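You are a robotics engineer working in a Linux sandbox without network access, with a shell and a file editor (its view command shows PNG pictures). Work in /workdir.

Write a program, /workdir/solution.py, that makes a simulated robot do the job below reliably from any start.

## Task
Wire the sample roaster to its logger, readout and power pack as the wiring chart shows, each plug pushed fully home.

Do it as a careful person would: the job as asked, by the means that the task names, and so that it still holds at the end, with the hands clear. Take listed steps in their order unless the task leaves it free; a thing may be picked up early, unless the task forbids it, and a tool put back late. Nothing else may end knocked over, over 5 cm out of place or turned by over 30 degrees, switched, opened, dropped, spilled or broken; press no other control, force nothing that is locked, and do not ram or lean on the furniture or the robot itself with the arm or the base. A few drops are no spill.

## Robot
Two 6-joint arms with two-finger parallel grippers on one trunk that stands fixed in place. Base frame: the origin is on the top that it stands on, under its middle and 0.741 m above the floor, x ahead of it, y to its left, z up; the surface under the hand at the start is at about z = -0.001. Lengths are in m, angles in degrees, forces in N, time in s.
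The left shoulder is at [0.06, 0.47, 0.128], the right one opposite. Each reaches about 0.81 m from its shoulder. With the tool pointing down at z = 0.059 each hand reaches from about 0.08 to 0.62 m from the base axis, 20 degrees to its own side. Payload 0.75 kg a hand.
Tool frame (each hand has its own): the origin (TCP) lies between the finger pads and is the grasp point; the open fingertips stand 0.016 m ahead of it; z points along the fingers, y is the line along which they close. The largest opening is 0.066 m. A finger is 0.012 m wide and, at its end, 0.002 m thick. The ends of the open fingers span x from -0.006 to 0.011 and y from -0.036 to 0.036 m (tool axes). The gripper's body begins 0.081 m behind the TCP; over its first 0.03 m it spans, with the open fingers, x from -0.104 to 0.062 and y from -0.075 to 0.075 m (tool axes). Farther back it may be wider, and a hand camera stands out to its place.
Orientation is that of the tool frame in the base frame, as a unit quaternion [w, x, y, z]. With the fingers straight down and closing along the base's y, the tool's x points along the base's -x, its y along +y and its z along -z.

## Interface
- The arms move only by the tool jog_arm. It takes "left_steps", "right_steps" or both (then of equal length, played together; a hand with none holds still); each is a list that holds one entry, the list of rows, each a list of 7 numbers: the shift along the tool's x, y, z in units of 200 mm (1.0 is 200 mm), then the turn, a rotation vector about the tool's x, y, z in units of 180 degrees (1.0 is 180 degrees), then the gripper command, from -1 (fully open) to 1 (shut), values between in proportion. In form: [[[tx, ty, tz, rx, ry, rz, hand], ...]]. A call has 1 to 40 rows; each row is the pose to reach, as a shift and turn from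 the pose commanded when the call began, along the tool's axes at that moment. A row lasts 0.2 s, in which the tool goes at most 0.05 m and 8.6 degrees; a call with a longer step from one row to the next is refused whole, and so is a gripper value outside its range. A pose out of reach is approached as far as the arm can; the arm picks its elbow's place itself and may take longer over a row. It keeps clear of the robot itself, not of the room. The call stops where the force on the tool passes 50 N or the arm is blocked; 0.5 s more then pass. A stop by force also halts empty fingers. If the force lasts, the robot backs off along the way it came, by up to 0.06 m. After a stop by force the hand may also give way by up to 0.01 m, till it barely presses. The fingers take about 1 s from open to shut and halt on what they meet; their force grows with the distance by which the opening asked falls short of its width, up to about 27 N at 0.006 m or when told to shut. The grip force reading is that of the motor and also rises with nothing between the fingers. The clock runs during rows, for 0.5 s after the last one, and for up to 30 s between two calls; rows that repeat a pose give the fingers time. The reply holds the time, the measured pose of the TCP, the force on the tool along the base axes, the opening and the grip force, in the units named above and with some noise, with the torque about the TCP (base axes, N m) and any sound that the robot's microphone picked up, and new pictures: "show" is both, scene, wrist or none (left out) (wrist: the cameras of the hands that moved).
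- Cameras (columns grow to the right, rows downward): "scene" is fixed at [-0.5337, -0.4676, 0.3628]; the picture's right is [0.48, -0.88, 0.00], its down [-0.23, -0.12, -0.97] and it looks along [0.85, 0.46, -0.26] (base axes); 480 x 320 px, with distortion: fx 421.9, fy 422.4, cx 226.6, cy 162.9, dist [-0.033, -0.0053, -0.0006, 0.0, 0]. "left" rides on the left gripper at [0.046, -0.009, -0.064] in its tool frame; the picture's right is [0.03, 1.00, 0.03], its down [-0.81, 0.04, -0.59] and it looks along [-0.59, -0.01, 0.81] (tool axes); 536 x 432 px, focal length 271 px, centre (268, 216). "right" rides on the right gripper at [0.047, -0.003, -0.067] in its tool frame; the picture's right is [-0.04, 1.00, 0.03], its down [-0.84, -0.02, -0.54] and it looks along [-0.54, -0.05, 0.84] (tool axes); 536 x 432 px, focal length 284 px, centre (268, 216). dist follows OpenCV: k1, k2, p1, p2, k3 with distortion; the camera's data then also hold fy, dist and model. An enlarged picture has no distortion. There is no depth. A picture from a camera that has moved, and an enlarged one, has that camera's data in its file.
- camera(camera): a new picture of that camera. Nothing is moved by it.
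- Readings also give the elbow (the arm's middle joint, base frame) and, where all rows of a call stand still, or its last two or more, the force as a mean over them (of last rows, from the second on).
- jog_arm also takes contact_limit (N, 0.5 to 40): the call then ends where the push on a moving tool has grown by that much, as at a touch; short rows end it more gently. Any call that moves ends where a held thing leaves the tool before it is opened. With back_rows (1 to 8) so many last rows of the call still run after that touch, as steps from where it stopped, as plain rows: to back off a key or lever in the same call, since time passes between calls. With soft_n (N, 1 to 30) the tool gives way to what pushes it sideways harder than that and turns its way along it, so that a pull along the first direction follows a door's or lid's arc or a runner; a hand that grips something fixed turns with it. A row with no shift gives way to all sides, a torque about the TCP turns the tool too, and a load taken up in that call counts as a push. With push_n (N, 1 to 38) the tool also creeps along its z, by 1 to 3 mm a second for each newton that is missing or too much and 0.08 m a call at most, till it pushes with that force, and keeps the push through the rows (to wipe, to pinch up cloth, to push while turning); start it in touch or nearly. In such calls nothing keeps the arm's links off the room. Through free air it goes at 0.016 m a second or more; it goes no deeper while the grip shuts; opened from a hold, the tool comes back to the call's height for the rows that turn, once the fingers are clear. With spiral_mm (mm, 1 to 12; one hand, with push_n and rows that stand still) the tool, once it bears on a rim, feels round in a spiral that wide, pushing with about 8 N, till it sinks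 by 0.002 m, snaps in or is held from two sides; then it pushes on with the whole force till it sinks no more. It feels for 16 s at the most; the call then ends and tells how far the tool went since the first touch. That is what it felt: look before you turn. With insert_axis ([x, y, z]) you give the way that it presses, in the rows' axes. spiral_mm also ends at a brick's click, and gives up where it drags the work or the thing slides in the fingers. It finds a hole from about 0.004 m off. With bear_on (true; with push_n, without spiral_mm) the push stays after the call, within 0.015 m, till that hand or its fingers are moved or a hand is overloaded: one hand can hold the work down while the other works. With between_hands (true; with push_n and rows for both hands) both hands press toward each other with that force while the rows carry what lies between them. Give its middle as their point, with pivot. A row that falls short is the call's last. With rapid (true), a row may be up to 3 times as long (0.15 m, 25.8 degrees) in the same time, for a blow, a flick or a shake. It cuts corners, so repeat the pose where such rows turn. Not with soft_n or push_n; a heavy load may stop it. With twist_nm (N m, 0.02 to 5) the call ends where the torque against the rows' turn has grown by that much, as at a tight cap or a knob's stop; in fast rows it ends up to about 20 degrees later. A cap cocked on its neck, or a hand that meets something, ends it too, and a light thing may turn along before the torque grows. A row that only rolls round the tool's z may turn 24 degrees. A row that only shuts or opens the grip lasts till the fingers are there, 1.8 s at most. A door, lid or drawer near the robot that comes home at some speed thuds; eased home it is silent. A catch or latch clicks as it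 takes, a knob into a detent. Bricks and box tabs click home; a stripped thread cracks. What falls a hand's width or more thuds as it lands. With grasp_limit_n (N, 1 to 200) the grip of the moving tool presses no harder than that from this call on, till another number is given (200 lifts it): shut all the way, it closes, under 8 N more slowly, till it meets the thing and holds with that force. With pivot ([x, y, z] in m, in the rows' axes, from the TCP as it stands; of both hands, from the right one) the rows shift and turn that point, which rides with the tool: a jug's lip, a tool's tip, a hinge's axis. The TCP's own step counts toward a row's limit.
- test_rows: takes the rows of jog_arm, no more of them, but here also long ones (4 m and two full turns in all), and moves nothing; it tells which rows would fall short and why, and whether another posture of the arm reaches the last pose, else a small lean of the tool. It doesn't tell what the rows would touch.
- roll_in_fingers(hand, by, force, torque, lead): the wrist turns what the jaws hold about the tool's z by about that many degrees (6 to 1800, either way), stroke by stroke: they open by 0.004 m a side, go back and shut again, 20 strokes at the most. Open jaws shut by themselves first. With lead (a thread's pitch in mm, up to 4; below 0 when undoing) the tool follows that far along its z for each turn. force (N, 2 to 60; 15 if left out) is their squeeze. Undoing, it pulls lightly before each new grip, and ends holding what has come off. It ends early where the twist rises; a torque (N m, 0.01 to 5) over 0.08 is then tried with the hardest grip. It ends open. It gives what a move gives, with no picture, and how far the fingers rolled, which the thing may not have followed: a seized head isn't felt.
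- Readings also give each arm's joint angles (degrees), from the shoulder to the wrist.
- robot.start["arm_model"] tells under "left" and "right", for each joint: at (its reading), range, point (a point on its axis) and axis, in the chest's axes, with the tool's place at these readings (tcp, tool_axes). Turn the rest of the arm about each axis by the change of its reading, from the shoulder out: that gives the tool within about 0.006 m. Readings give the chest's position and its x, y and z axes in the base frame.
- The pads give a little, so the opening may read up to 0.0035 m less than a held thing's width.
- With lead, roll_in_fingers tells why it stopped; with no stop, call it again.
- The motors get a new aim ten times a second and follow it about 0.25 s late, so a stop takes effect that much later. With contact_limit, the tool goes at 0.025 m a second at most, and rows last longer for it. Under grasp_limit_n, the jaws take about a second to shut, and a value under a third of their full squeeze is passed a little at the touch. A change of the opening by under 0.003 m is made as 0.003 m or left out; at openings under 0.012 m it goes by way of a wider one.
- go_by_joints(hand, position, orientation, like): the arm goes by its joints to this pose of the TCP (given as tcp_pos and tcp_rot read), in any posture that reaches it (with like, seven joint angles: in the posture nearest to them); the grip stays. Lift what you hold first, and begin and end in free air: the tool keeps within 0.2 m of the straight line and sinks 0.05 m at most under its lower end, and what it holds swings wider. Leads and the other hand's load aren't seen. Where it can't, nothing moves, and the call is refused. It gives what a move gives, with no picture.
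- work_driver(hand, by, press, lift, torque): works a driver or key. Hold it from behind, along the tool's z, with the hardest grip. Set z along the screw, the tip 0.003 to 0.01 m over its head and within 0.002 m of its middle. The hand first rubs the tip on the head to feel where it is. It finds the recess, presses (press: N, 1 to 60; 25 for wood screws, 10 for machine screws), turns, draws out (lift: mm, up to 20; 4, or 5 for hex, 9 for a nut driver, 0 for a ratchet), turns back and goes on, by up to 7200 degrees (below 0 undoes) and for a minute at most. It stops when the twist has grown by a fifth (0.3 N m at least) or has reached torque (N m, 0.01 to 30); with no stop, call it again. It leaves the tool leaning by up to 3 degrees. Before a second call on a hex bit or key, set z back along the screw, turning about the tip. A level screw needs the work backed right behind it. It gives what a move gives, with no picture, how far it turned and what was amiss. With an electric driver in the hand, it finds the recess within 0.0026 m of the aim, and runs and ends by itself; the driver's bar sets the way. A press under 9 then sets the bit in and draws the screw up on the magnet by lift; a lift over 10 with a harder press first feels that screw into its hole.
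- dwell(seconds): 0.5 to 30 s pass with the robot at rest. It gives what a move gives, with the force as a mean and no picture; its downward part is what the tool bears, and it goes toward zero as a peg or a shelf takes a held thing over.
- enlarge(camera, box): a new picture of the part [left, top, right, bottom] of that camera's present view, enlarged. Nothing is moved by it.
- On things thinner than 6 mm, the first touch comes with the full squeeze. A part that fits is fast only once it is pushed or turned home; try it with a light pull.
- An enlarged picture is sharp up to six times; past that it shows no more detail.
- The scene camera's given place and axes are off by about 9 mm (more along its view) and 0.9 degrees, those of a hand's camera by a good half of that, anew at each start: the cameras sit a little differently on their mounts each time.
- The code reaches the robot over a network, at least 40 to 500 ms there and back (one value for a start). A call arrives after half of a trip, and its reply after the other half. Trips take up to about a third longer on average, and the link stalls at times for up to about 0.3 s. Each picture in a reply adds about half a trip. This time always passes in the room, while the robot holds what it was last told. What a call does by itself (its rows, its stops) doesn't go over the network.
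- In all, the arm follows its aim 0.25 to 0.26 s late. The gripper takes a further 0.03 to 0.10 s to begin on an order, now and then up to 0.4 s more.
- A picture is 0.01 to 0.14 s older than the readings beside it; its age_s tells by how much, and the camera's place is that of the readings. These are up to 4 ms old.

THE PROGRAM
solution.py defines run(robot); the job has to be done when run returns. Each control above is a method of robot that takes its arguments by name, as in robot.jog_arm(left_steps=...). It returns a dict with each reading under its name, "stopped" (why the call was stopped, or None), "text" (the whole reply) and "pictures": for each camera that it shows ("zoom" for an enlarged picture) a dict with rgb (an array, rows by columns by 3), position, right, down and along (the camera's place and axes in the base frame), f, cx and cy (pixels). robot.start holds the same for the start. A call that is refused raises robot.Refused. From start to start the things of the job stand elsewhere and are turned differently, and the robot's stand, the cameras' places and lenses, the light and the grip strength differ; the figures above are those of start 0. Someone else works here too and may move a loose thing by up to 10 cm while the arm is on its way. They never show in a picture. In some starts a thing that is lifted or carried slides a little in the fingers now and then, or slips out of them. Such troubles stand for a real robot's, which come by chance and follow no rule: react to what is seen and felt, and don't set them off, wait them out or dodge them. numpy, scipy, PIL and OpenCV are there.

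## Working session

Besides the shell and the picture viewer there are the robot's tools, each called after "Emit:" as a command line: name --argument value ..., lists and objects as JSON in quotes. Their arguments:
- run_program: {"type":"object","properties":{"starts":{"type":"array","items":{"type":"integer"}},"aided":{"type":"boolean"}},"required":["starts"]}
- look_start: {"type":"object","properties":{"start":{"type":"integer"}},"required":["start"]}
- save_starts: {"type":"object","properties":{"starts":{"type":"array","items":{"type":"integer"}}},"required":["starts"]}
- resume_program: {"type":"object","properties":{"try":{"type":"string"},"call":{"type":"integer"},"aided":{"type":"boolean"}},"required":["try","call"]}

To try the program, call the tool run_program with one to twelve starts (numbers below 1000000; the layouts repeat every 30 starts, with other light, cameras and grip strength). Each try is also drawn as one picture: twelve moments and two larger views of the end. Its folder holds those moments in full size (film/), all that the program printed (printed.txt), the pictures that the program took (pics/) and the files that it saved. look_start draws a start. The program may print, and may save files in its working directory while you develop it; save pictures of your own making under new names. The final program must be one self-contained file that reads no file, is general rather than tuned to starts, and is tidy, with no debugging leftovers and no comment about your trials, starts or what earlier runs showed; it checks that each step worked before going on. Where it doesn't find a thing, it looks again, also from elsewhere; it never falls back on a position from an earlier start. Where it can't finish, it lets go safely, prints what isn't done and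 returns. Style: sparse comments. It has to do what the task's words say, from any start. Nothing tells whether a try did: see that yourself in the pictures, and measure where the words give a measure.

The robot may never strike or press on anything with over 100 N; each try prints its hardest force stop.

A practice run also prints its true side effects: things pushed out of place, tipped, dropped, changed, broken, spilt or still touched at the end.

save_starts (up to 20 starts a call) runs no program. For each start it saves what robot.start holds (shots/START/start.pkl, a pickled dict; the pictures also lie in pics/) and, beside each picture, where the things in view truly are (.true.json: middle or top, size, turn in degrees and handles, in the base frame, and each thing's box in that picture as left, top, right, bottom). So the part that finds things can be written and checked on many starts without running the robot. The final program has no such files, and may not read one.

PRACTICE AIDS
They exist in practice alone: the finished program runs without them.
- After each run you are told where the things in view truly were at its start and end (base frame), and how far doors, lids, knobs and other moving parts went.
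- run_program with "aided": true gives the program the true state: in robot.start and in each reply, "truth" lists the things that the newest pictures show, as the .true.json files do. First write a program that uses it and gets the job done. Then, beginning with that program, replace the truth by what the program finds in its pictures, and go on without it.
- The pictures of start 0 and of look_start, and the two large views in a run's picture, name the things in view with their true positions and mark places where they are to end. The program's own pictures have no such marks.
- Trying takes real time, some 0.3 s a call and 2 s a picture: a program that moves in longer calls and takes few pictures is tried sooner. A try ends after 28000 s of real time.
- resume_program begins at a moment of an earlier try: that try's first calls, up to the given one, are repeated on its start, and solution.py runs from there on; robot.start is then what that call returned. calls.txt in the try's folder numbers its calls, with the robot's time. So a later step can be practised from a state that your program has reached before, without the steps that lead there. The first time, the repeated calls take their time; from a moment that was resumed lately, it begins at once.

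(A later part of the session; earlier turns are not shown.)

```bash
cd /workdir && cat dev/p0_dev.py dev/p1_core.py dev/p2_calib.py
```

```text
import pickle, time, numpy as np
np.set_printoptions(precision=4, suppress=True, linewidth=200)
_T0 = time.time()
LOGFILE = 'log.txt'
def log(*a):
    if LOGFILE is None: print(*a); return
    with open(LOGFILE, 'a') as f: print('[%4.0f]' % (time.time() - _T0), *a, file=f)
def pack(v):
    return dict(arm=v.arm.name, width=v.width, png=cv2.imencode('.png', v.rgb)[1], f=v.f, centre=v.centre, q=v.q)
def unpack(d, arms):
    v = View.__new__(View); v.arm = [a for a in arms if a.name == d['arm']][0]
    v.width, v.f, v.centre, v.q = d['width'], d['f'], d['centre'], d['q']; v.rgb = cv2.imdecode(d['png'], 1); v.update(); return v
def keep(tag, views=(), **data):
    if LOGFILE is None: return
    with open('data.pkl', 'ab') as f: pickle.dump((tag, [pack(v) for v in views], data), f)
"""Wires the sample roaster to its logger, readout and power pack as the wiring chart shows."""
import itertools

import cv2
import numpy as np
from scipy import ndimage
from scipy.optimize import least_squares, linear_sum_assignment
from scipy.spatial.transform import Rotation

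UP = np.array([0.0, 0.0, 1.0])
WIDE = 0.066
JOINTS = [0, 1, 3, 4, 5, 6]
# How far each joint trails its command because of friction.
DEAD_BAND = np.radians([0.18, 0.62, 0.40, 0.15, 0.12, 0.2])
# Two convex pieces of a shut finger, in the tool's frame.
FINGER = [np.array([[-2, 0, 16.5], [8, 0, 16.5], [8, 1.5, 16.5], [-29, 4.5, -43], [-28, 6, -55], [23, 4.5, -43],
                    [20, 23, -28], [20, 27, -43], [-28, 27, -55]]) / 1000,
          np.array([[20, 4, -30], [28, 4.5, -40], [28, 5, -48], [20, 23, -30], [28, 26, -40], [28, 27, -48],
                    [0, 5, -55], [0, 27, -55]]) / 1000]
FINGERTIP = np.array([0.003, 0.0, 0.0165])


class Trouble(Exception):
    """A step did not work out."""


# ---------------------------------------------------------------- geometry

def unit(v):
    v = np.asarray(v, float)
    return v / np.maximum(np.linalg.norm(v, axis=-1, keepdims=True), 1e-12)


def norm(v):
    return np.linalg.norm(v, axis=-1)


def turn(vector):
    return cv2.Rodrigues(np.array(vector, float))[0]


def turn_vector(matrix):
    return Rotation.from_matrix(matrix).as_rotvec()


def pose(axes=np.eye(3), place=(0, 0, 0)):
    result = np.eye(4)
    result[:3, :3], result[:3, 3] = axes, place
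    return result


def inverse(frame):
    return pose(frame[:3, :3].T, -frame[:3, :3].T @ frame[:3, 3])


def apply(frame, points):
    return np.asarray(points, float) @ frame[:3, :3].T + frame[:3, 3]


def shifted(frame, by):
    return pose(frame[:3, :3], frame[:3, 3] + by)


def heading(direction):
    return np.degrees(np.arctan2(direction[1], direction[0]))


def level_pose(place, yaw):
    return pose(turn(UP * np.radians(yaw)), place)


def tool_pose(place, yaw, lean, spin=0.0):
    """The camera faces along yaw; the fingers lean that way from straight down."""
    axes = turn(UP * np.radians(yaw)) @ turn([0, np.radians(180 - lean), 0])
    return pose(axes @ turn(UP * np.radians(spin)), place)


def meet(origins, rays):
    """The point nearest to all the rays."""
    across = np.eye(3) - rays[:, :, None] * rays[:, None, :]
    return np.linalg.solve(across.sum(0) + 1e-9 * np.eye(3), np.einsum('nij,nj->i', across, origins))


def sample(image, pixels):
    """Bilinear values at an array (rows, columns, 2) of pixel places."""
    grid = np.clip(pixels - 0.5, -1e4, 1e4).astype(np.float32)
    return cv2.remap(image, grid, None, cv2.INTER_LINEAR, borderMode=cv2.BORDER_CONSTANT)


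def disc(radius):
    size = 2 * int(round(radius)) + 1
    return cv2.getStructuringElement(cv2.MORPH_ELLIPSE, (size, size))


# ---------------------------------------------------------------- arms and cameras

def camera_pose(picture):
    axes = np.array([picture['right'], picture['down'], picture['along']]).T
    return pose(Rotation.from_matrix(axes).as_matrix(), picture['position'])


class Arm:
    """One arm. Joint values are as the motors read them; poses are the true ones."""

    def __init__(self, robot, name):
        self.robot, self.name = robot, name
        self.side = 1 if name == 'left' else -1
        start = robot.start
        model = start['arm_model'][name]
        chest = np.array(start['chest position'])
        self.axes = unit(np.array(model['axis'])[JOINTS])
        self.points = np.array(model['point'])[JOINTS] + chest
        self.limits = np.radians(model['range'])[JOINTS]
        tool_axes = Rotation.from_matrix(np.array(model['tool_axes']).T).as_matrix()
        self.rest = pose(tool_axes, model['tcp'] + chest)
        self.q = np.radians(model['at'])[JOINTS]
        self.given_mount = inverse(self.rest) @ camera_pose(start['pictures'][name])
        self.rest, self.axes, self.points = self.chain(-self.q)
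        self.offset = np.zeros(6)
        self.mount = self.given_mount.copy()
        self.lead = np.zeros(6)
        self.opening = self.width = WIDE
        self.size = start['pictures'][name]['rgb'].shape[1::-1]
        self.focal = start['pictures'][name]['f']

    def chain(self, q):
        """The tool's pose, and each joint's axis and a point on it."""
        axes, points, rotation, shift = [], [], np.eye(3), np.zeros(3)
        for axis, point, angle in zip(self.axes, self.points, q):
            axes.append(rotation @ axis)
            points.append(rotation @ point + shift)
            rotation = rotation @ turn(axis * angle)
            shift = points[-1] - rotation @ point
        return pose(rotation, shift) @ self.rest, np.array(axes), np.array(points)

    def tool(self, q=None):
        return self.chain((self.q if q is None else q) + self.offset)[0]

    def jacobian(self, q, place=None):
        tool, axes, points = self.chain(q)
        return np.c_[np.cross(axes, (tool[:3, 3] if place is None else place) - points), axes].T

    def polish(self, q, target):
        for _ in range(2):
            tool = self.chain(q)[0]
            error = np.r_[target[:3, 3] - tool[:3, 3], turn_vector(target[:3, :3] @ tool[:3, :3].T)]
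            jacobian = self.jacobian(q)
            q = q + np.linalg.solve(jacobian.T @ jacobian + 1e-6 * np.eye(6), jacobian.T @ error)
        return q

    def solve(self, target):
        """Joint values for a tool pose, elbow up and well clear of singular postures, or None."""
        def angle(a, b, axis):
            return np.arctan2(np.cross(a, b) @ axis, a @ b - (a @ axis) * (b @ axis))

        shoulder, elbow, wrist = self.points[[1, 2, 4]]
        reach = apply(target @ inverse(self.rest), wrist) - shoulder
        upper, lower = elbow - shoulder, wrist - elbow
        bend = (reach @ reach - upper @ upper - lower @ lower) / (2 * norm(upper) * norm(lower))
        if not -0.85 < bend < np.cos(np.radians(14)):
            return None
        q = np.zeros(6)
        q[0] = angle(np.cross(self.axes[1], UP), reach, self.axes[0])
        q[2] = np.arccos(bend) - angle(upper, lower, self.axes[2])
        q[1] = angle(upper + turn(self.axes[2] * q[2]) @ lower, turn(-self.axes[0] * q[0]) @ reach, self.axes[1])
        rest = self.rest[:3, :3]
        twist = rest @ self.chain(q)[0][:3, :3].T @ target[:3, :3] @ rest.T
        roll, pitch, spin = self.axes[3:]
        q[4] = np.arccos(np.clip(spin @ twist @ spin, -1, 1))
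        if q[4] < np.radians(14):
            return None
        q[3] = angle(turn(pitch * q[4]) @ spin, twist @ spin, roll)
        q[5] = angle(pitch, turn(-pitch * q[4]) @ turn(-roll * q[3]) @ twist @ pitch, spin)
        q = self.polish(q, target) - self.offset
        margin = np.radians(3) + np.abs(self.offset)
        return q if np.all((q > self.limits[:, 0] + margin) & (q < self.limits[:, 1] - margin)) else None

    def route(self, start, goal, count):
        """Joint values that take the TCP along a straight line while the wrist turns evenly."""
        first, last = self.tool(start)[:3, 3], self.tool(goal)[:3, 3]
        result = []
        for part in np.arange(1, count + 1) / count:
            q = start + part * (goal - start)
            for _ in range(4):
                jacobian = self.jacobian(q + self.offset)[:3, :3]
                error = first + part * (last - first) - self.tool(q)[:3, 3]
                q[:3] += np.linalg.solve(jacobian.T @ jacobian + 0.004 * np.eye(3), jacobian.T @ error)
                q[2] = max(q[2], min(start[2], goal[2]) - 0.05)
            result.append(q)
        return result

    def plan(self, targets, step):
        path = [self.q]
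        for target in targets:
            goal = self.solve(target)
            if goal is None:
                raise Trouble(f'the {self.name} arm cannot reach a pose')
            way = norm(target[:3, 3] - self.tool(path[-1])[:3, 3])
            count = int(np.ceil(max(way / step, np.abs(goal - path[-1]).max() / np.radians(9), 1)))
            while True:
                leg = self.route(path[-1], goal, count)
                tools = [self.tool(q) for q in [path[-1]] + leg]
                swing = max(norm(turn_vector(a[:3, :3].T @ b[:3, :3])) for a, b in zip(tools, tools[1:]))
                if swing < np.radians(6.5):
                    break
                count = int(count * swing / np.radians(6.3)) + 1
            path += leg
        return path[1:]

    def commands(self, path):
        """The path with each joint led by its dead band in the way that it goes."""
        lead, mark, result = self.lead.copy(), self.q.copy(), []
        for q in path:
            going = np.abs(q - mark) > np.radians(0.04)
            way = np.sign(q - mark)
            lead = np.where(going, way * np.maximum(DEAD_BAND, lead * way), lead)
            mark = np.where(going, q, mark)
            result.append(q + lead)
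        return result

    def note(self, reply):
        w, x, y, z = reply[self.name + '_tcp_rot']
        read = pose(Rotation.from_quat([x, y, z, w]).as_matrix(), reply[self.name + '_tcp_pos'])
        self.q = self.polish(np.radians(reply[self.name + '_joint angles'])[JOINTS], read)
        self.width = reply[self.name + '_grip_width']

    def send(self, commands, **options):
        """Plays joint commands as rows; self.lead keeps what the last one is ahead of the arm."""
        aim, grip = self.q + self.lead, float(np.clip(1 - 2 * self.opening / WIDE, -1, 1))
        for first in range(0, len(commands), 40):
            base, rows = inverse(self.chain(aim)[0]), []
            for aim in commands[first:first + 40]:
                step = base @ self.chain(aim)[0]
                rows.append(np.r_[step[:3, 3] / 0.2, turn_vector(step[:3, :3]) / np.pi, grip].tolist())
            reply = self.robot.jog_arm(**{self.name + '_steps': [rows]}, **options)
            self.note(reply)
            if reply['stopped'] or 'out of reach' in reply['text']:
                self.lead = np.zeros(6)
                return reply
        self.lead = aim - self.q
        return reply

    def follow(self, path, hold=1, **options):
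        before, commands = self.q, self.commands(path)
        reply = self.send(commands + commands[-1:] * hold, **options)
        if not reply['stopped']:
            # A joint that has moved trails by its dead band; the rest of the lead is sag.
            trust = 0.7 * np.clip(np.abs(self.q - before) / np.radians(2), 0, 1)
            self.lead += trust * (np.sign(commands[-1] - path[-1]) * DEAD_BAND - self.lead)
            self.lead = np.clip(self.lead, -DEAD_BAND - 0.008, DEAD_BAND + 0.008)
        return reply

    def go(self, *targets, step=0.035, opening=None, hold=1):
        path = self.plan(targets, step)
        if opening is not None:
            self.opening = opening
        reply = self.follow(path, hold)
        if reply['stopped'] or norm(self.tool()[:3, 3] - targets[-1][:3, 3]) > 0.025:
            raise Trouble(f'the {self.name} arm did not get where it was sent ({reply["stopped"]})')

    def set_fingers(self, opening, rows=3):
        self.opening = opening
        self.send([self.q + self.lead] * rows)

    def look(self, around=None, span=0.0):
        """A picture from this hand; enlarged to so many metres round a place if that is given."""
        if around is not None:
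            seen = apply(inverse(self.tool() @ self.mount), around)
            size = np.array(self.size, float)
            part = max(span * self.focal / max(seen[2], 0.01) / size[1], 1 / 6)
            if part < 0.9:
                half = size * part / 2
                middle = np.clip(size / 2 + self.focal * seen[:2] / seen[2], half, size - half)
                box = [int(round(v)) for v in (*(middle - half), *(middle + half))]
                return View(self, self.robot.enlarge(camera=self.name, box=box)['pictures']['zoom'])
        return View(self, self.robot.camera(camera=self.name)['pictures'][self.name])


class View:
    """A picture from a hand's camera, with the arm's posture at the time."""

    def __init__(self, arm, picture):
        self.arm, self.width = arm, arm.width
        self.rgb = np.ascontiguousarray(picture['rgb'], dtype=np.uint8)
        self.f, self.centre = picture['f'], np.array([picture['cx'], picture['cy']], float)
        if np.any(picture.get('dist', 0)):
            lens = np.array([[self.f, 0, picture['cx']], [0, picture.get('fy', self.f), picture['cy']], [0, 0, 1]])
            plain = lens.copy()
            plain[1, 1] = self.f
            self.rgb = cv2.undistort(self.rgb, lens, np.array(picture['dist'], float), None, plain)
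        self.q = arm.polish(arm.q, camera_pose(picture) @ inverse(arm.given_mount))
        self.update()

    def update(self):
        self.tool = self.arm.tool(self.q)
        self.pose = self.tool @ self.arm.mount
        self.place = self.pose[:3, 3]

    def project(self, points):
        seen = (np.asarray(points) - self.place) @ self.pose[:3, :3]
        return self.centre + self.f * seen[..., :2] / np.maximum(seen[..., 2:], 1e-4)

    def rays(self, pixels):
        flat = (np.asarray(pixels, float) - self.centre) / self.f
        return unit(np.concatenate([flat, np.ones_like(flat[..., :1])], -1)) @ self.pose[:3, :3].T

    def onto(self, pixels, point, normal):
        rays = self.rays(pixels)
        return self.place + rays * ((point - self.place) @ normal / (rays @ normal))[..., None]

    def clear(self, margin=0.002):
        """Mask of the pixels that the hand's own fingers leave free."""
        mask = np.ones(self.rgb.shape[:2], np.uint8)
        for side, part in itertools.product((1, -1), FINGER):
            corners = (part + [0, self.width / 2, 0]) * [1, side, 1]
            pixels = np.clip(self.project(apply(self.tool, corners)), -2e4, 2e4)
            cv2.fillConvexPoly(mask, cv2.convexHull(pixels.astype(np.int32)), 0)
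        return (cv2.distanceTransform(mask, cv2.DIST_L2, 3) > margin * self.f / 0.09).astype(np.uint8)


# ---------------------------------------------------------------- self-calibration

def features(view):
    sift = cv2.SIFT_create(1200, contrastThreshold=0.025, enable_precise_upscale=True)
    keys, codes = sift.detectAndCompute(cv2.cvtColor(view.rgb, cv2.COLOR_RGB2GRAY), view.clear(0.004))
    if codes is None:
        return np.zeros((0, 2)), np.zeros((0, 128), np.float32)
    flat = (np.array([key.pt for key in keys]) + 0.5 - view.centre) / view.f
    return flat, np.sqrt(codes / np.maximum(codes.sum(1, keepdims=True), 1))


def feature_tracks(views):
    """Lists of (view number, place in its picture), one for each point seen three times or more."""
    found, links = [features(view) for view in views], []
    for i, j in itertools.combinations(range(len(views)), 2):
        if min(len(found[i][0]), len(found[j][0])) < 15:
            continue
        apart = np.sqrt(np.maximum(2 - 2 * found[i][1] @ found[j][1].T, 0))
        best, two = apart.argmin(1), np.partition(apart, 1, axis=1)
        a = np.flatnonzero((two[:, 0] < 0.72 * two[:, 1]) & (apart.argmin(0)[best] == np.arange(len(best))))
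        b = best[a]
        ray_a, ray_b = (views[k].rays(views[k].centre + views[k].f * found[k][0][n]) for k, n in ((i, a), (j, b)))
        base = views[j].place - views[i].place
        plausible = np.abs(np.cross(ray_a, ray_b) @ base) < 0.15 * norm(base) + 0.01
        a, b = a[plausible], b[plausible]
        if len(a) < 12:
            continue
        agree = cv2.findEssentialMat(found[i][0][a], found[j][0][b], np.eye(3), cv2.RANSAC, 0.999, 0.0025)[1]
        if agree is not None and agree.sum() >= 12:
            links += [(apart[m, n], (i, m), (j, n)) for m, n, good in zip(a, b, agree.ravel()) if good]
    groups = {}
    for _, a, b in sorted(links):
        first, second = groups.setdefault(a, dict([a])), groups.setdefault(b, dict([b]))
        if not first.keys() & second.keys():
            first.update(second)
            groups.update((member, first) for member in second.items())
    tracks = {id(group): group for group in groups.values() if len(group) >= 3}
    return [[(i, found[i][0][n]) for i, n in group.items()] for group in tracks.values()]


def calibrate(arms, views):
    """Bundle adjustment of the joints' offsets and the cameras' mounts. Returns the points that fit well."""
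    tracks = feature_tracks(views)
    if len(tracks) < 40:
        raise Trouble('too little is in view to calibrate the hands')
    of_view = np.array([i for track in tracks for i, _ in track])
    of_point = np.array([k for k, track in enumerate(tracks) for _ in track])
    flat = np.array([place for track in tracks for _, place in track])
    count, size = len(tracks), 24 + 6 * len(views)

    def per_point(values):
        total = np.zeros((count,) + values.shape[1:])
        np.add.at(total, of_point, values)
        return total

    poses = np.array([view.pose for view in views])[of_view]
    rays = unit(np.einsum('nij,nj->ni', poses[:, :3, :3], np.c_[flat, np.ones(len(flat))]))
    across = np.eye(3) - 0.995 * rays[:, :, None] * rays[:, None, :]
    pulls = across @ (poses[:, :3, 3] + 0.35 * rays)[:, :, None]
    points = np.linalg.solve(per_point(across), per_point(pulls))[:, :, 0]
    spread = np.r_[np.tile([0.02] * 3 + [0.05] * 3 + [0.005] * 3 + [0.007] * 3, 2),
                   np.tile([0.00012] * 3 + [0.0003] * 3, len(views))]
    values = np.zeros(size)
    for k, arm in enumerate(arms):
        values[12 * k:12 * k + 12] = np.r_[arm.offset, (arm.mount - arm.given_mount)[:3, 3],
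                                           turn_vector(arm.mount[:3, :3] @ arm.given_mount[:3, :3].T)]
    for step in range(26):
        motion, poses = np.zeros((len(views), 6, size)), []
        for i, view in enumerate(views):
            first, own = 12 * arms.index(view.arm), slice(24 + 6 * i, 30 + 6 * i)
            motion[i, :, first:first + 6] = view.arm.jacobian(view.q + view.arm.offset, view.place)
            motion[i, :, first + 6:first + 12] = np.kron(np.eye(2), view.tool[:3, :3])
            motion[i, :, own] = np.eye(6)
            poses.append(pose(turn(values[own][3:]) @ view.pose[:3, :3], view.place + values[own][:3]))
        poses, motion = np.array(poses)[of_view], motion.reshape(-1, size)
        arrow = points[of_point] - poses[:, :3, 3]
        seen = np.einsum('nji,nj->ni', poses[:, :3, :3], arrow)
        depth = np.maximum(seen[:, 2:], 0.03)
        miss = (seen[:, :2] / depth - flat) * 300
        weight = 1 / (0.4 * np.sqrt(1 + (norm(miss) / max(0.5, 25 * 0.72 ** step)) ** 2))
        lens = np.concatenate([np.tile(np.eye(2), (len(flat), 1, 1)), -(seen[:, :2] / depth)[:, :, None]], 2)
        by_point = lens @ poses[:, :3, :3].transpose(0, 2, 1) * (300 * weight / depth[:, 0])[:, None, None]
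        by_view = np.concatenate([-by_point, np.cross(by_point, arrow[:, None])], 2)
        pull = (miss * weight[:, None])[:, :, None]
        view_normal, view_pull = np.zeros((len(views), 6, len(views), 6)), np.zeros((len(views), 6))
        for i in range(len(views)):
            rows = by_view[of_view == i].reshape(-1, 6)
            view_normal[i, :, i], view_pull[i] = rows.T @ rows, rows.T @ pull[of_view == i].ravel()
        coupling = np.zeros((count, len(views), 6, 3))
        coupling[of_point, of_view] = by_view.transpose(0, 2, 1) @ by_point
        coupling = coupling.reshape(count, -1, 3)
        looseness = np.linalg.inv(per_point(by_point.transpose(0, 2, 1) @ by_point) + np.eye(3) * 1e4 * 0.7 ** step)
        point_pull = per_point(by_point.transpose(0, 2, 1) @ pull)
        carried = coupling @ looseness
        normal = view_normal.reshape(len(motion), -1) - np.tensordot(carried, coupling, ((0, 2), (0, 2)))
        # A view that was taken off its read pose lets go of it.
        stray = np.r_[np.zeros(24), np.repeat(((values / spread)[24:].reshape(-1, 6) ** 2).sum(1), 6)]
        prior = 1 / spread ** 2 / (1 + stray / 20 * (step > 15))
        change = -np.linalg.solve(motion.T @ normal @ motion + np.diag(prior),
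                                  motion.T @ (view_pull.ravel() - (carried @ point_pull).sum(0)[:, 0]) + prior * values)
        values += change
        points -= (looseness @ (point_pull + ((motion @ change) @ coupling)[:, :, None]))[:, :, 0]
        for arm, own in zip(arms, values[:24].reshape(2, 12)):
            arm.offset = own[:6].copy()
            arm.mount = pose(turn(own[9:]) @ arm.given_mount[:3, :3], arm.given_mount[:3, 3] + own[6:9])
        for view in views:
            view.update()
    if np.median(norm(miss)) > 0.8:
        raise Trouble('the pictures do not agree with each other')
    sure = (per_point((norm(miss) < 0.8) * 1.0) >= 3) & (np.trace(looseness, axis1=1, axis2=2) < 0.004 ** 2)
    log('calibrate', len(views), count, np.median(norm(miss)), (norm(miss) < 0.8).mean(), sure.sum(), 'stray', np.sqrt(stray[24::6]).round(1))
    for own in values[:24].reshape(2, 12): log('  ', np.degrees(own[:6]).round(2), (own[6:9] * 1000).round(1), np.degrees(own[9:]).round(2))
    return points[sure]


def best_plane(points, tolerance, upright=False):
    """A frame in the plane that holds most points (x away from the robot, y to the left), and those points."""
    if len(points) < 15:
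        raise Trouble('the chart or the instruments are not in view')
    keep = [1, 1, 0] if upright else [1, 1, 1]
    a, b, c = points[np.random.default_rng(0).integers(len(points), size=(3, 400))]
    normals = unit(np.cross(b - a, UP if upright else c - a))
    near = (np.abs(normals @ points.T - (normals * a).sum(1)[:, None]) < tolerance) & (np.abs(normals[:, :1]) > 0.5)
    inside = near[near.sum(1).argmax()]
    if inside.sum() < 12:
        raise Trouble('the chart or the instruments are not in view')
    for _ in range(3):
        middle = points[inside].mean(0)
        offsets = (points[inside] - middle) * keep
        normal = np.linalg.eigh(offsets.T @ offsets + np.diag(1e3 * (1 - np.array(keep))))[1][:, 0]
        inside = np.abs((points - middle) @ normal) < tolerance
    normal = normal * np.sign(normal[0])
    left = unit(np.cross(UP, normal))
    return pose(np.c_[normal, left, np.cross(normal, left)], middle * keep), points[inside]


def chart_and_fronts(points):
    chart = best_plane(points[points[:, 2] > 0.09], 0.003)
    ahead = apply(inverse(chart[0]), points)[:, 0] < -0.03
    return chart, best_plane(points[ahead & (points[:, 2] < 0.06)], 0.0025, upright=True)


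def watch_pose(arm, target, yaw, dip, distance, drop=0.0):
    """A tool pose whose camera sees target from that way, drop degrees below the picture's middle."""
    along = arm.mount[:3, 2]
    tool = tool_pose((0, 0, 0), yaw, 90 - dip + drop - np.degrees(np.arctan2(-along[0], along[2])))
    ray = turn(UP * np.radians(yaw)) @ [np.cos(np.radians(dip)), 0, -np.sin(np.radians(dip))]
    return shifted(tool, target - distance * ray - apply(tool, arm.mount[:3, 3]))
```

```bash
cd /workdir && cat dev/p3_panel.py dev/p4_plugs.py
```

```text
# ---------------------------------------------------------------- sockets and chart

COLOURS = ('red', 'yellow', 'green', 'blue', 'white')
# Width and height of the dark mouth of each kind of socket.
MOUTHS = {'jack': (0.0048, 0.0048), 'barrel': (0.0068, 0.0068), 'usb': (0.0135, 0.006)}


def plane_grid(frame, left, right, top, bottom, step):
    y, z = np.meshgrid(np.arange(left, right, -step), np.arange(top, bottom, -step))
    return apply(frame, np.dstack([np.zeros_like(y), y, z]))


def mosaic(views, grid):
    """The plane of a grid as the nearest and squarest views show it, and where any of them does."""
    normal = unit(np.cross(grid[0, 1] - grid[0, 0], grid[1, 0] - grid[0, 0]))
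    total, weights = np.zeros(grid.shape), np.zeros(grid.shape[:2])
    for view in views:
        pixels, arrow = view.project(grid), grid - view.place
        free = cv2.erode(view.clear(0.003), disc(2), borderValue=0)
        weight = sample(free, pixels) * (np.abs(arrow @ normal) / norm(arrow) ** 2) ** 8
        total += sample(view.rgb, pixels) * weight[..., None]
        weights += weight
    return (total / np.maximum(weights, 1e-30)[..., None]).astype(np.float32), weights > 0


def colour_classes(rgb):
    """Index into COLOURS for white-balanced colours."""
    hue, saturation, _ = cv2.split(cv2.cvtColor(np.float32(rgb), cv2.COLOR_RGB2HSV))
    return np.where(saturation < 0.3, 4, np.digitize(hue, [22, 75, 180, 290]) % 4)


def word_image(ink, low, high):
    """The letters between low and high pixels tall, cut out and brought to one size."""
    marks = (ink > np.mean(np.percentile(ink, [30, 97]))).astype(np.uint8)
    boxes = [(x, y, x + w, y + h) for x, y, w, h, area in cv2.connectedComponentsWithStats(marks)[2][1:]
             if low < h < high and area > 0.2 * w * h and w > 0.12 * h and 0 < x and x + w < ink.shape[1]]
    if not boxes:
        return None
    boxes = np.array(boxes)
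    top, bottom = np.median(boxes[:, [1, 3]], axis=0).astype(int)
    word = cv2.resize(ink[top:bottom, boxes[:, 0].min():boxes[:, 2].max()], (72, 24), interpolation=cv2.INTER_AREA)
    word = cv2.GaussianBlur(word, (0, 0), 1.2).ravel()
    return unit(word - word.mean())


def mouth_template(kind, step):
    y, z = np.meshgrid(*(np.arange(-n, n + 1) * step for n in (round(0.009 / step), round(0.0062 / step))))
    wide, high = np.array(MOUTHS[kind]) / 2
    outside = np.maximum(np.abs(y) - wide, np.abs(z) - high) if kind == 'usb' else np.hypot(y, z) - wide
    return np.tanh(outside / 0.0005).astype(np.float32)


class Socket:
    """frame: the middle of the mouth, with x going in."""

    def __init__(self, frame, kind):
        self.frame, self.kind = frame, kind
        self.word = self.colour = None
        self.filled = False

    @property
    def place(self):
        return self.frame[:3, 3]

    def sight(self, view, reach=0.005):
        """Where the mouth appears to lie in the socket's plane, or None if it is hidden."""
        step = 0.0002
        grid = plane_grid(self.frame, 0.009 + reach, -0.009 - reach, 0.0062 + reach, -0.0062 - reach, step)
        pixels, template = view.project(grid), mouth_template(self.kind, step)
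        if sample(view.clear(), pixels)[20:-20, 20:-20].mean() < 0.98:
            return None
        match = cv2.matchTemplate(sample(view.rgb, pixels).mean(2, dtype=np.float32), template, cv2.TM_CCOEFF_NORMED)
        if match.max() < 0.8:
            return None
        row, column = np.array(ndimage.center_of_mass(np.maximum(match - match.max() + 0.05, 0))) + np.array(template.shape) // 2
        return grid[0, 0] + row * (grid[1, 0] - grid[0, 0]) + column * (grid[0, 1] - grid[0, 0])


def find_sockets(views, fronts):
    step = 0.0005
    grid = plane_grid(fronts, 0.6, -0.6, 0.065, 0.0, step)
    grey = mosaic(views, grid)[0].mean(2)
    hits = []
    for kind in MOUTHS:
        template = mouth_template(kind, step)
        match = cv2.matchTemplate(grey, template, cv2.TM_CCOEFF_NORMED)
        for row, column in np.argwhere((match > 0.75) & (match == ndimage.maximum_filter(match, 21))):
            hits.append((match[row, column], kind, grid[row + len(template) // 2, column + template.shape[1] // 2]))
    sockets = []
    for _, kind, place in sorted(hits, key=lambda hit: -hit[0]):
        if any(norm(place - other.place) < 0.025 for other in sockets):
            continue
        socket = Socket(pose(fronts[:3, :3], place), kind)
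        sights = [(view.place, socket.sight(view)) for view in views if norm(view.place - place) < 0.3]
        sights = np.array([sight for sight in sights if sight[1] is not None])
        if len(sights) >= 2:
            socket.frame[:3, 3] = meet(sights[:, 0], unit(sights[:, 1] - sights[:, 0]))
            label, seen = mosaic(views, plane_grid(socket.frame, 0.022, -0.022, 0.0255, 0.009, 0.0003))
            label = label.mean(2)
            ground = np.median(np.r_[label[:, :4], label[:, -4:]])
            socket.word = word_image(label if label.mean() > ground else -label, 22, 54)
            if seen.mean() > 0.97 and socket.word is not None:
                sockets.append(socket)
    level = np.median([socket.place[2] for socket in sockets] or [0])
    return sorted((socket for socket in sockets if abs(socket.place[2] - level) < 0.005),
                  key=lambda socket: -socket.place @ fronts[:3, 1])


def read_chart(views, chart):
    """One (colour, left word, right word) for each line of the chart."""
    step = 0.0005
    grid = plane_grid(chart, 0.28, -0.28, 0.22, -0.18, step)
    sheet = np.zeros(grid.shape, np.float32)
    best = np.zeros(grid.shape[:2])
    for view in views:
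        part, seen = mosaic([view], grid)
        paper = cv2.resize(cv2.morphologyEx(cv2.blur(part, (5, 5))[::4, ::4], cv2.MORPH_CLOSE, disc(9)), part.shape[1::-1])
        arrow = grid - view.place
        merit = cv2.erode(seen.astype(np.uint8), disc(5)) * np.abs(arrow @ chart[:3, 0]) / norm(arrow) ** 2
        sheet[merit > best] = (part / np.maximum(paper, 1))[merit > best]
        best = np.maximum(best, merit)
    # A line is drawn as two blocks of the lead's colour with a bar between them.
    marked = ((sheet.min(2) < 0.82) & (best > 0)).astype(np.uint8)
    bars = cv2.morphologyEx(marked, cv2.MORPH_OPEN, np.ones((7, 61), np.uint8))
    bars |= cv2.morphologyEx(marked, cv2.MORPH_OPEN, np.ones((21, 21), np.uint8))
    _, labels, boxes, _ = cv2.connectedComponentsWithStats(bars)
    lines = []
    for number, (x, y, w, h, _) in enumerate(boxes):
        if 0.09 < w * step < 0.2 and 0.01 < h * step < 0.025 and x > 0.9 * w:
            colour = COLOURS[colour_classes(np.median(sheet[labels == number], axis=0)[None, None])[0, 0]]
            ink = 1 - sheet[max(y - h // 2, 0):y + h + h // 2].mean(2)
            words = [word_image(ink[:, a:b], 0.9 * h, 1.9 * h)
                     for a, b in ((x - int(0.85 * w), x - 8), (x + w + 8, x + int(1.85 * w)))]
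            if all(word is not None for word in words):
                lines.append((colour, *words))
    read_chart.sheet = sheet, bars
    return lines


def assign(lines, sockets):
    """Gives each socket its lead's colour by matching the chart's words with the sockets' labels."""
    if sorted(line[0] for line in lines) != sorted(COLOURS):
        raise Trouble('the wiring chart could not be read')
    if len(sockets) < 2 * len(lines):
        raise Trouble('not all of the sockets were found')
    likeness = np.array([[word @ socket.word for socket in sockets] for line in lines for word in line[1:]])
    words, chosen = linear_sum_assignment(-likeness)
    log('assign', likeness[words, chosen].round(2), chosen)
    ends = [sockets[k] for k in chosen]
    if likeness[words, chosen].min() < 0.6 or any(a.kind != b.kind for a, b in zip(ends[::2], ends[1::2])):
        raise Trouble('the chart and the labels do not match')
    for k, socket in enumerate(ends):
        socket.colour = lines[k // 2][0]
    assign.likeness = likeness
    return [socket for socket in sockets if socket in ends]


# ---------------------------------------------------------------- plugs and leads

# A plug's frame lies in the middle of its body, with x toward the tip.
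BODY = np.array([0.014, 0.008, 0.006])
ROUNDING = 0.0013
PIN_LENGTH = {'jack': 0.013, 'barrel': 0.009, 'usb': 0.009}
CORNERS = np.array(list(itertools.product((-1, 1), repeat=3)), float)
RELIEF = np.array([[-0.014, 0.0035], [-0.024, 0.0025]])


def outline(view, frame, scale):
    """Points on the plug's skeleton (its frame) that make up its silhouette, their radii and outward normals."""
    corners = CORNERS * (BODY - ROUNDING)
    pixels = view.project(apply(frame, corners * scale))
    hull = cv2.convexHull(pixels.astype(np.float32), returnPoints=False).ravel()
    per_metre = scale * view.f / ((frame[:3, 3] - view.place) @ view.pose[:3, 2])
    root, end = view.project(apply(frame, np.outer(RELIEF[:, 0], [scale, 0, 0])))
    back = unit(end - root)
    across = np.array([-back[1], back[0]])
    result = []
    for a, b in zip(hull, np.roll(hull, -1)):
        along = unit(pixels[b] - pixels[a])
        normal = np.array([along[1], -along[0]])
        normal *= np.sign(normal @ (pixels[a] - pixels.mean(0)))
        for part in np.linspace(0.02, 0.98, 2 + int(norm(pixels[b] - pixels[a]) / per_metre / 0.0009)):
            off = pixels[a] + part * (pixels[b] - pixels[a]) + normal * ROUNDING * per_metre - root
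            if abs(off @ across) > 0.0043 * per_metre or off @ back < -0.002 * per_metre:
                result.append((*(corners[a] + part * (corners[b] - corners[a])), ROUNDING, *normal))
    for part, side in itertools.product(np.linspace(0.1, 0.95, 8), (1, -1)):
        x, radius = RELIEF[0] + part * (RELIEF[1] - RELIEF[0])
        place = root + part * (end - root) + side * across * radius * per_metre
        if cv2.pointPolygonTest(pixels[hull].astype(np.float32), tuple(place), True) < -0.002 * per_metre:
            result.append((x, 0, 0, radius, *(side * across)))
    result = np.array(result)
    return result[:, :3], result[:, 3], result[:, 4:], per_metre


def outline_pixels(view, frame, scale, points, radii, normals):
    places = apply(frame, points * scale)
    return view.project(places) + normals * (radii * scale * view.f / ((places - view.place) @ view.pose[:3, 2]))[:, None]


def plug_likeness(view, frame, scale, free):
    """For each pixel, how much more its colour is found within the expected silhouette than round it."""
    *edge, per_metre = outline(view, frame, scale)
    body = np.zeros(free.shape, np.uint8)
    cv2.fillConvexPoly(body, cv2.convexHull(outline_pixels(view, frame, scale, *edge).astype(np.int32)), 1)
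    depth = (cv2.distanceTransform(body, cv2.DIST_L2, 3) - cv2.distanceTransform(1 - body, cv2.DIST_L2, 3)) / per_metre
    red, green, blue = cv2.split(np.log(cv2.GaussianBlur(view.rgb, (0, 0), 0.7) + np.float32(12)))
    bins = [np.clip(value, 0, 47).astype(int) for value in
            (24 + (red - green) * 13, 24 + (blue - green) * 10, (np.maximum(green, np.maximum(red, blue)) - 2.6) * 15)]
    inside, outside = np.zeros((2, 48, 48, 48))
    for counts, region in ((inside, (depth > 0.0008) & (free > 0)), (outside, (depth < -0.001) & (depth > -0.012))):
        np.add.at(counts, tuple(value[region] for value in bins), 1 / max(region.sum(), 1))
    inside, outside = ndimage.gaussian_filter(inside, 1.2), ndimage.gaussian_filter(outside, 1.2)
    return (inside / (inside + outside + 2e-6))[tuple(bins)].astype(np.float32)


def find_edges(view, likeness, free, frame, scale, reach):
    """Where the silhouette truly runs, within reach of where the frame puts it."""
    points, radii, normals, per_metre = outline(view, frame, scale)
    pixels = outline_pixels(view, frame, scale, points, radii, normals)
    step = 0.0001
    across = np.arange(-reach - 0.0012, reach + 0.00125, step) * per_metre
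    grid = pixels[:, None] + normals[:, None] * across[:, None]
    strips = [grid + normals[:, None, ::-1] * [1, -1] * shift * per_metre for shift in np.linspace(-4e-4, 4e-4, 5)]
    colour, like = (np.mean([sample(image, strip) for strip in strips], axis=0) for image in (view.rgb, likeness))
    contrast = norm(ndimage.gaussian_filter1d(colour, max(1.2, 0.8 / per_metre / step), axis=1, order=1))
    like = ndimage.uniform_filter1d(like, 9, axis=1)
    fall = np.maximum(np.roll(like, 6, 1) - np.roll(like, -6, 1), 0)
    score = (contrast / (contrast.max(1, keepdims=True) + 0.5) * (fall + 0.1))[:, 12:-12]
    best, each = score.argmax(1), np.arange(len(points))
    peak = np.maximum(score - 0.7 * score.max(1, keepdims=True), 1e-9) * (np.abs(np.arange(score.shape[1]) - best[:, None]) < 4)
    found = pixels + normals * (peak @ across[12:-12] / peak.sum(1))[:, None]
    visible = sample(free, (pixels - normals * 0.0012 * per_metre)[None])[0] > 0
    return points[visible], radii[visible], normals[visible], found[visible], score[each, best][visible], per_metre


def fit_plug(views, frame, scale, spread, reach=0.005, carriers=None):
    """Fits the plug's silhouette. spread: how far shift, turn (own axes) and scale may be from those given.

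    With carriers, the frame is relative to one pose for each view. Returns frame, scale and the share that fits.
    """
    carriers = carriers or [np.eye(4)] * len(views)
    frees = [view.clear(0) for view in views]

    def model(values):
        change = values * spread
        return frame @ pose(turn(change[3:6]), change[:3]), scale + change[6]

    def misses(values):
        trial, size = model(values)
        return np.concatenate([((outline_pixels(view, carrier @ trial, size, *edge[:3]) - edge[3]) * edge[2]).sum(1) / edge[5]
                               for view, carrier, edge in zip(views, carriers, edges)])

    values = np.zeros(7)
    for count, part in enumerate((1, 1, 0.6, 0.4, 0.2, 0.1)):
        trial, size = model(values)
        if count % 2 == 0:
            likes = [plug_likeness(view, carrier @ trial, size, free) for view, carrier, free in zip(views, carriers, frees)]
        within = max(reach * part, 0.0008)
        edges = [find_edges(view, like, free, carrier @ trial, size, within)
                 for view, like, free, carrier in zip(views, likes, frees, carriers)]
        strength = np.concatenate([edge[4] for edge in edges])
        if len(strength) < 15:
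            return frame, scale, 0.0
        slope = np.array([(misses(values + 1e-3 * axis) - misses(values)) / 1e-3 for axis in np.eye(7)]).T
        miss, change = misses(values), np.zeros(7)
        for tolerance in within * np.array([1, 0.6, 0.4, 0.3, 0.3, 0.3]):
            weight = np.minimum(strength, 0.5) / (1 + ((miss + slope @ change) / tolerance) ** 2) / (0.4 * within) ** 2
            change = -np.linalg.solve(slope.T * weight @ slope + np.eye(7), slope.T @ (weight * miss) + values)
        values = values + change
    fit_plug.edges = edges
    return (*model(values), float(np.mean((np.abs(misses(values)) < 0.0004) & (strength > 0.12))))


class Top:
    """The bench as one view shows it, from above: a millimetre a cell, rows along x and columns along y."""

    def __init__(self, view, level, white, fronts):
        self.view, self.level = view, level
        self.corner = np.array([view.place[0], view.place[1], level]) - [0.3, 0.3, 0]
        self.places = self.corner + np.dstack([*np.mgrid[:600, :600], np.zeros((600, 600))]) / 1000
        pixels, arrow = view.project(self.places), self.places - view.place
        free = cv2.erode(view.clear(), disc(2), borderValue=0)
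        self.seen = ((sample(free, pixels) > 0) & (-arrow[..., 2] > 0.55 * norm(arrow))
                     & (apply(inverse(fronts), self.places)[..., 0] < -0.002))
        rgb = sample(cv2.GaussianBlur(view.rgb, (0, 0), 0.6), pixels) * self.seen[..., None].astype(np.float32)
        fill = cv2.blur(rgb, (61, 61)) / (cv2.blur(np.float32(self.seen), (61, 61)) + 1e-4)[..., None]
        ground = cv2.medianBlur(np.where(self.seen[..., None], rgb, fill).astype(np.uint8), 55)
        red, green, blue = cv2.split(np.log((rgb + 15) / (ground + np.float32(15))))
        hue, saturation, value = cv2.split(cv2.cvtColor(np.float32(rgb / white), cv2.COLOR_RGB2HSV))
        self.rgb = rgb
        self.leads = dict(zip(COLOURS, self.seen & (value > 35) & np.array([
            ((hue < 18) | (hue > 335)) & (saturation > 0.45) & (red - green > 0.28),
            (hue > 30) & (hue < 72) & (saturation > 0.45) & (green + 0.4 * np.maximum(green - blue - 0.3, 0) > 0.22),
            (hue > 85) & (hue < 175) & (saturation > 0.28) & (green - red > 0.3),
            (hue > 195) & (hue < 260) & (saturation > 0.33) & (blue - red > 0.4),
            (saturation < 0.33) & (green > 0.22) & (blue > 0.33)])))

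    def plugs(self, colour):
        """Rough frames of the plugs of this colour, each with how well its shape agrees."""
        mask = self.leads[colour].astype(np.uint8)
        thick = cv2.morphologyEx(cv2.morphologyEx(mask, cv2.MORPH_CLOSE, disc(1)), cv2.MORPH_OPEN, disc(4))
        signed = np.pad(np.float32(2.0 * mask - 1) * self.seen, 50)
        found = []
        for column, row in cv2.connectedComponentsWithStats(thick)[3][1:].astype(int):
            middle, trials = self.places[row, column], []
            for yaw in range(0, 360, 8):
                frame, shape = level_pose(middle, yaw), np.zeros((81, 81), np.uint8)
                for part in (CORNERS * (BODY - 0.0005), CORNERS * [0.008, 0.0018, 0.001] - [0.021, 0, 0]):
                    cells = (self.view.onto(self.view.project(apply(frame, part)), middle, UP) - middle) * 1000 + 40
                    cv2.fillConvexPoly(shape, cv2.convexHull(np.round(cells[:, 1::-1]).astype(np.int32)), 1)
                template = np.float32(1.5 * shape - 0.5 * cv2.dilate(shape, disc(4)))
                match = cv2.matchTemplate(signed[row:row + 101, column:column + 101], template, cv2.TM_CCORR)
                shift = np.array(np.unravel_index(match.argmax(), match.shape)) - 10
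                trials.append((match.max() / np.abs(template).sum(), yaw, *shift))
            score, yaw, x, y = max(trials)
            if score > 0.5:
                found.append((score, level_pose(middle + [x / 1000, y / 1000, 0], yaw)))
        return found


def paper_colour(views, chart):
    """The colour that white has in these views."""
    sheet, seen = mosaic(views, plane_grid(chart, 0.1, -0.1, 0.07, -0.07, 0.002))
    colours = sheet[seen & (sheet.max(2) < 252)]
    if len(colours) < 100:
        return np.ones(3)
    colours = colours[colours.min(1) >= np.median(colours.min(1))]
    return np.median(colours / colours.mean(1, keepdims=True), axis=0)
```

```bash
cd /workdir && cat dev/main_survey.py dev/xload.py dev/main_x.py dev/devlib.py mont.py
```

```text
FIRST = {'right': [(0.25, -0.20, 0.24, 0, 35, 0), (0.27, -0.05, 0.20, -20, 20, 0), (0.30, -0.05, 0.14, -25, 55, -30),
                   (0.29, -0.20, 0.20, -15, 65, -80), (0.24, -0.20, 0.12, 15, 50, 0), (0.28, -0.29, 0.15, 25, 35, 20)],
         'left': [(0.26, 0.12, 0.24, -20, 35, 0), (0.25, 0.02, 0.22, -10, 20, 0), (0.30, 0.06, 0.15, -5, 60, 70),
                  (0.22, 0.08, 0.12, -30, 55, 0), (0.28, 0.18, 0.13, -20, 45, 0), (0.29, 0.21, 0.20, -50, 40, -30)]}
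def park(arm): arm.go(tool_pose((0.24, arm.side * 0.36, 0.2), -arm.side * 20, -5))
def run(robot):
    keep('start', start=robot.start)
    arms = left, right = [Arm(robot, n) for n in ('left', 'right')]
    views = []; table = []
    park(left)
    for arm in (right, left):
        for s in FIRST[arm.name]:
            T = tool_pose(s[:3], *s[3:]); arm.go(T); views.append(arm.look()); log(arm.name, (arm.tool() - T)[:3, 3] * 1000, np.degrees(arm.lead))
        for x, y in ((0.22, 0.06), (0.33, 0.2), (0.15, 0.2), (0.25, 0.34)):
            arm.go(tool_pose((x, arm.side * y, 0.25), 0, -18)); table.append(arm.look())
        park(arm)
    keep('first', views); keep('table', table)
    points = calibrate(arms, views + table)
    (chart, cp), (fr, fp) = chart_and_fronts(points)
    mid = np.mean(np.percentile(apply(inverse(fr), cp)[:, 1], [2, 98]))
    yaw = heading(fr[:3, 0]); log(yaw, apply(fr, [0, mid, 0]))
    near = []
    for arm, ys in ((right, (-0.24, -0.16, -0.06, 0.04, 0.14, 0.24)), (left, (0.42, 0.34, 0.26, 0.16))):
        for k, y in enumerate(ys):
            target = apply(fr, [0, mid + y, 0.03])
            for dy, drop in itertools.product((0, -15 * arm.side, 15 * arm.side, -30 * arm.side, 30 * arm.side), (18, 0)):
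                T = watch_pose(arm, target, yaw + dy, 28, 0.17, drop)
                if arm.solve(T) is not None:
                    arm.go(T); near.append(arm.look()); log(arm.name, y, dy, drop, (arm.tool() - T)[:3, 3] * 1000, np.degrees(arm.q).round()); break
        fing = []
        arm.go(watch_pose(arm, apply(chart, [0, 0.05 * arm.side, 0]), yaw - 25 * (arm.side > 0), 10, 0.26))
        for w in (0.066, 0.04, 0.016):
            arm.set_fingers(w); fing.append(arm.look())
        keep('fingers', fing)
        arm.opening = WIDE
        park(arm)
    keep('near', near)
    points = calibrate(arms, views + table + near)
    keep('cal', cal=[(a.offset, a.mount) for a in arms], points=points)

def park(arm): arm.go(tool_pose((0.24, arm.side * 0.36, 0.2), -arm.side * 20, -5))
def xload(robot):
    import glob
    keep('start', start=robot.start)
    arms = [Arm(robot, n) for n in ('left', 'right')]
    for fn in sorted(glob.glob('/workdir/runs/008_*/data.pkl')):
        with open(fn, 'rb') as f:
            if pickle.load(f)[2]['start']['left_tcp_pos'] != robot.start['left_tcp_pos']: continue
            D = {}
            while 'cal' not in D:
                t, v, d = pickle.load(f); D[t] = v, d
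            break
    for a, (o, m) in zip(arms, D['cal'][1]['cal']): a.offset, a.mount = o, m
    keep('cal', **D['cal'][1])
    (c, cp), (f, fp) = chart_and_fronts(D['cal'][1]['points'])
    return arms, f, find_sockets([unpack(x, arms) for x in D['near'][0]], f)
def run(robot):
    (left, right), fr, S = xload(robot)
    for yaw in (0, -90):
        left.go(tool_pose((0.3, 0.1, 0.12), yaw, 0), opening=0.016)
        c = apply(left.tool(), [0, 0, -0.04])
        right.go(watch_pose(right, c, 90, 12, 0.3, 8)); 
        keep('side', [right.look(c + 0.03 * UP, 0.24), right.look(c - 0.03 * UP, 0.07)], tool=left.tool(), width=left.width)
    left.opening = WIDE; park(left)
    right.go(tool_pose((0.25, -0.2, 0.15), 0, 0))
    for t in robot.start['truth']:
        if 'plug' in t['name'] and t['centre'][1] < -0.1 and t['name'][0] in 'rbw':
            c = np.array(t['centre']); vs = []
            for dy, dip in ((0, 50), (45, 35), (90, 30), (90, 88), (140, 40)):
                T = watch_pose(right, c, t['yaw'] + 90 + dy, dip, 0.17, 12)
                if right.solve(T) is None or T[2, 3] < 0.04 or apply(inverse(fr), T[:3, 3])[0] > -0.03 and T[2, 3] < 0.075: continue
                right.go(T); vs.append(right.look(c, 0.055))
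            keep('plug', vs, truth=t)
# offline helpers
import pickle, glob, sys, os, json
import numpy as np
np.set_printoptions(precision=4,suppress=True,linewidth=200)
for _f in sorted(glob.glob('/workdir/dev/p[0-9]*.py')): exec(compile(open(_f).read(),_f,'exec'))
class FakeRobot:
    def __init__(s,start): s.start=start
def save(name,rgb): cv2.imwrite('/workdir/tmp/'+name,np.clip(rgb,0,255).astype(np.uint8)[...,::-1] if rgb.ndim==3 else np.clip(rgb,0,255).astype(np.uint8))
def tile(ims,cols,name='m.png',scale=1):
    ims=[np.dstack([i]*3) if i.ndim==2 else i for i in ims]
    ims=[np.clip(i,0,255).astype(np.uint8) for i in ims]
    if scale!=1: ims=[cv2.resize(i,None,fx=scale,fy=scale,interpolation=cv2.INTER_AREA) for i in ims]
    h=max(i.shape[0] for i in ims);w=max(i.shape[1] for i in ims)
    W=np.zeros((h*((len(ims)+cols-1)//cols),w*cols,3),np.uint8)
    for k,i in enumerate(ims): W[k//cols*h:k//cols*h+i.shape[0],k%cols*w:k%cols*w+i.shape[1]]=i
    save(name,W)
def flip(im,text=None):
    im=np.ascontiguousarray(im[::-1,::-1])
    if text is not None: cv2.putText(im,str(text),(4,22),0,0.7,(0,255,255),2)
    return im
LOGFILE=None
def load(run,calibrated=True):
    if not os.path.isdir(str(run)): run=sorted(glob.glob(f'/workdir/runs/*_start{run}'))[-1]
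    R=[]
    with open(run+'/data.pkl','rb') as f:
        while True:
            try: R.append(pickle.load(f))
            except EOFError: break
    st=R[0][2]['start']; arms=[Arm(FakeRobot(st),n) for n in('left','right')]
    for t,v,d in R:
        if t=='cal' and calibrated:
            for a,(o,m) in zip(arms,d['cal']): a.offset,a.mount=o,m
    return arms,[(t,[unpack(x,arms) for x in v],d) for t,v,d in R]
def draw_fit(v,frame,scale,edge=None,kind='jack'):
    im=v.rgb.copy();e=outline(v,frame,scale)
    for p in outline_pixels(v,frame,scale,*e[:3]): cv2.circle(im,tuple(((p-.5)*16).astype(int)),16,(0,255,255),-1,cv2.LINE_AA,4)
    if edge is not None:
        for p,w in zip(edge[3],edge[4]):
            if w>.12: cv2.circle(im,tuple(((p-.5)*16).astype(int)),10,(255,0,255),-1,cv2.LINE_AA,4)
    p=v.project(apply(frame,[(BODY[0]+PIN_LENGTH[kind])*scale,0,0]));cv2.drawMarker(im,tuple(p.astype(int)),(0,255,0),0,8)
    return im
import sys
from PIL import Image, ImageDraw
def mont(files,out,cols=3,rot=True,scale=1):
    ims=[Image.open(f).convert('RGB') for f in files]
    ims=[im.rotate(180) if rot and 'scene' not in f else im for im,f in zip(ims,files)]
    ims=[im.resize((int(im.width*scale),int(im.height*scale)),Image.LANCZOS) for im in ims]
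    w=max(i.width for i in ims);h=max(i.height for i in ims)
    W=Image.new('RGB',(w*cols,h*((len(ims)+cols-1)//cols)))
    for i,(im,f) in enumerate(zip(ims,files)):
        ImageDraw.Draw(im).text((3,3),f.split('/')[-1],fill=(0,255,255))
        W.paste(im,((i%cols)*w,(i//cols)*h))
    W.save(out)
if __name__=='__main__':
    a=sys.argv[1:]
    rot=True;cols=3;scale=1
    while a[0].startswith('-'):
        if a[0]=='-n': rot=False
        elif a[0].startswith('-c'): cols=int(a[0][2:])
        elif a[0].startswith('-s'): scale=float(a[0][2:])
        a=a[1:]
    mont(a,'/workdir/tmp/m.png',cols,rot,scale)
```

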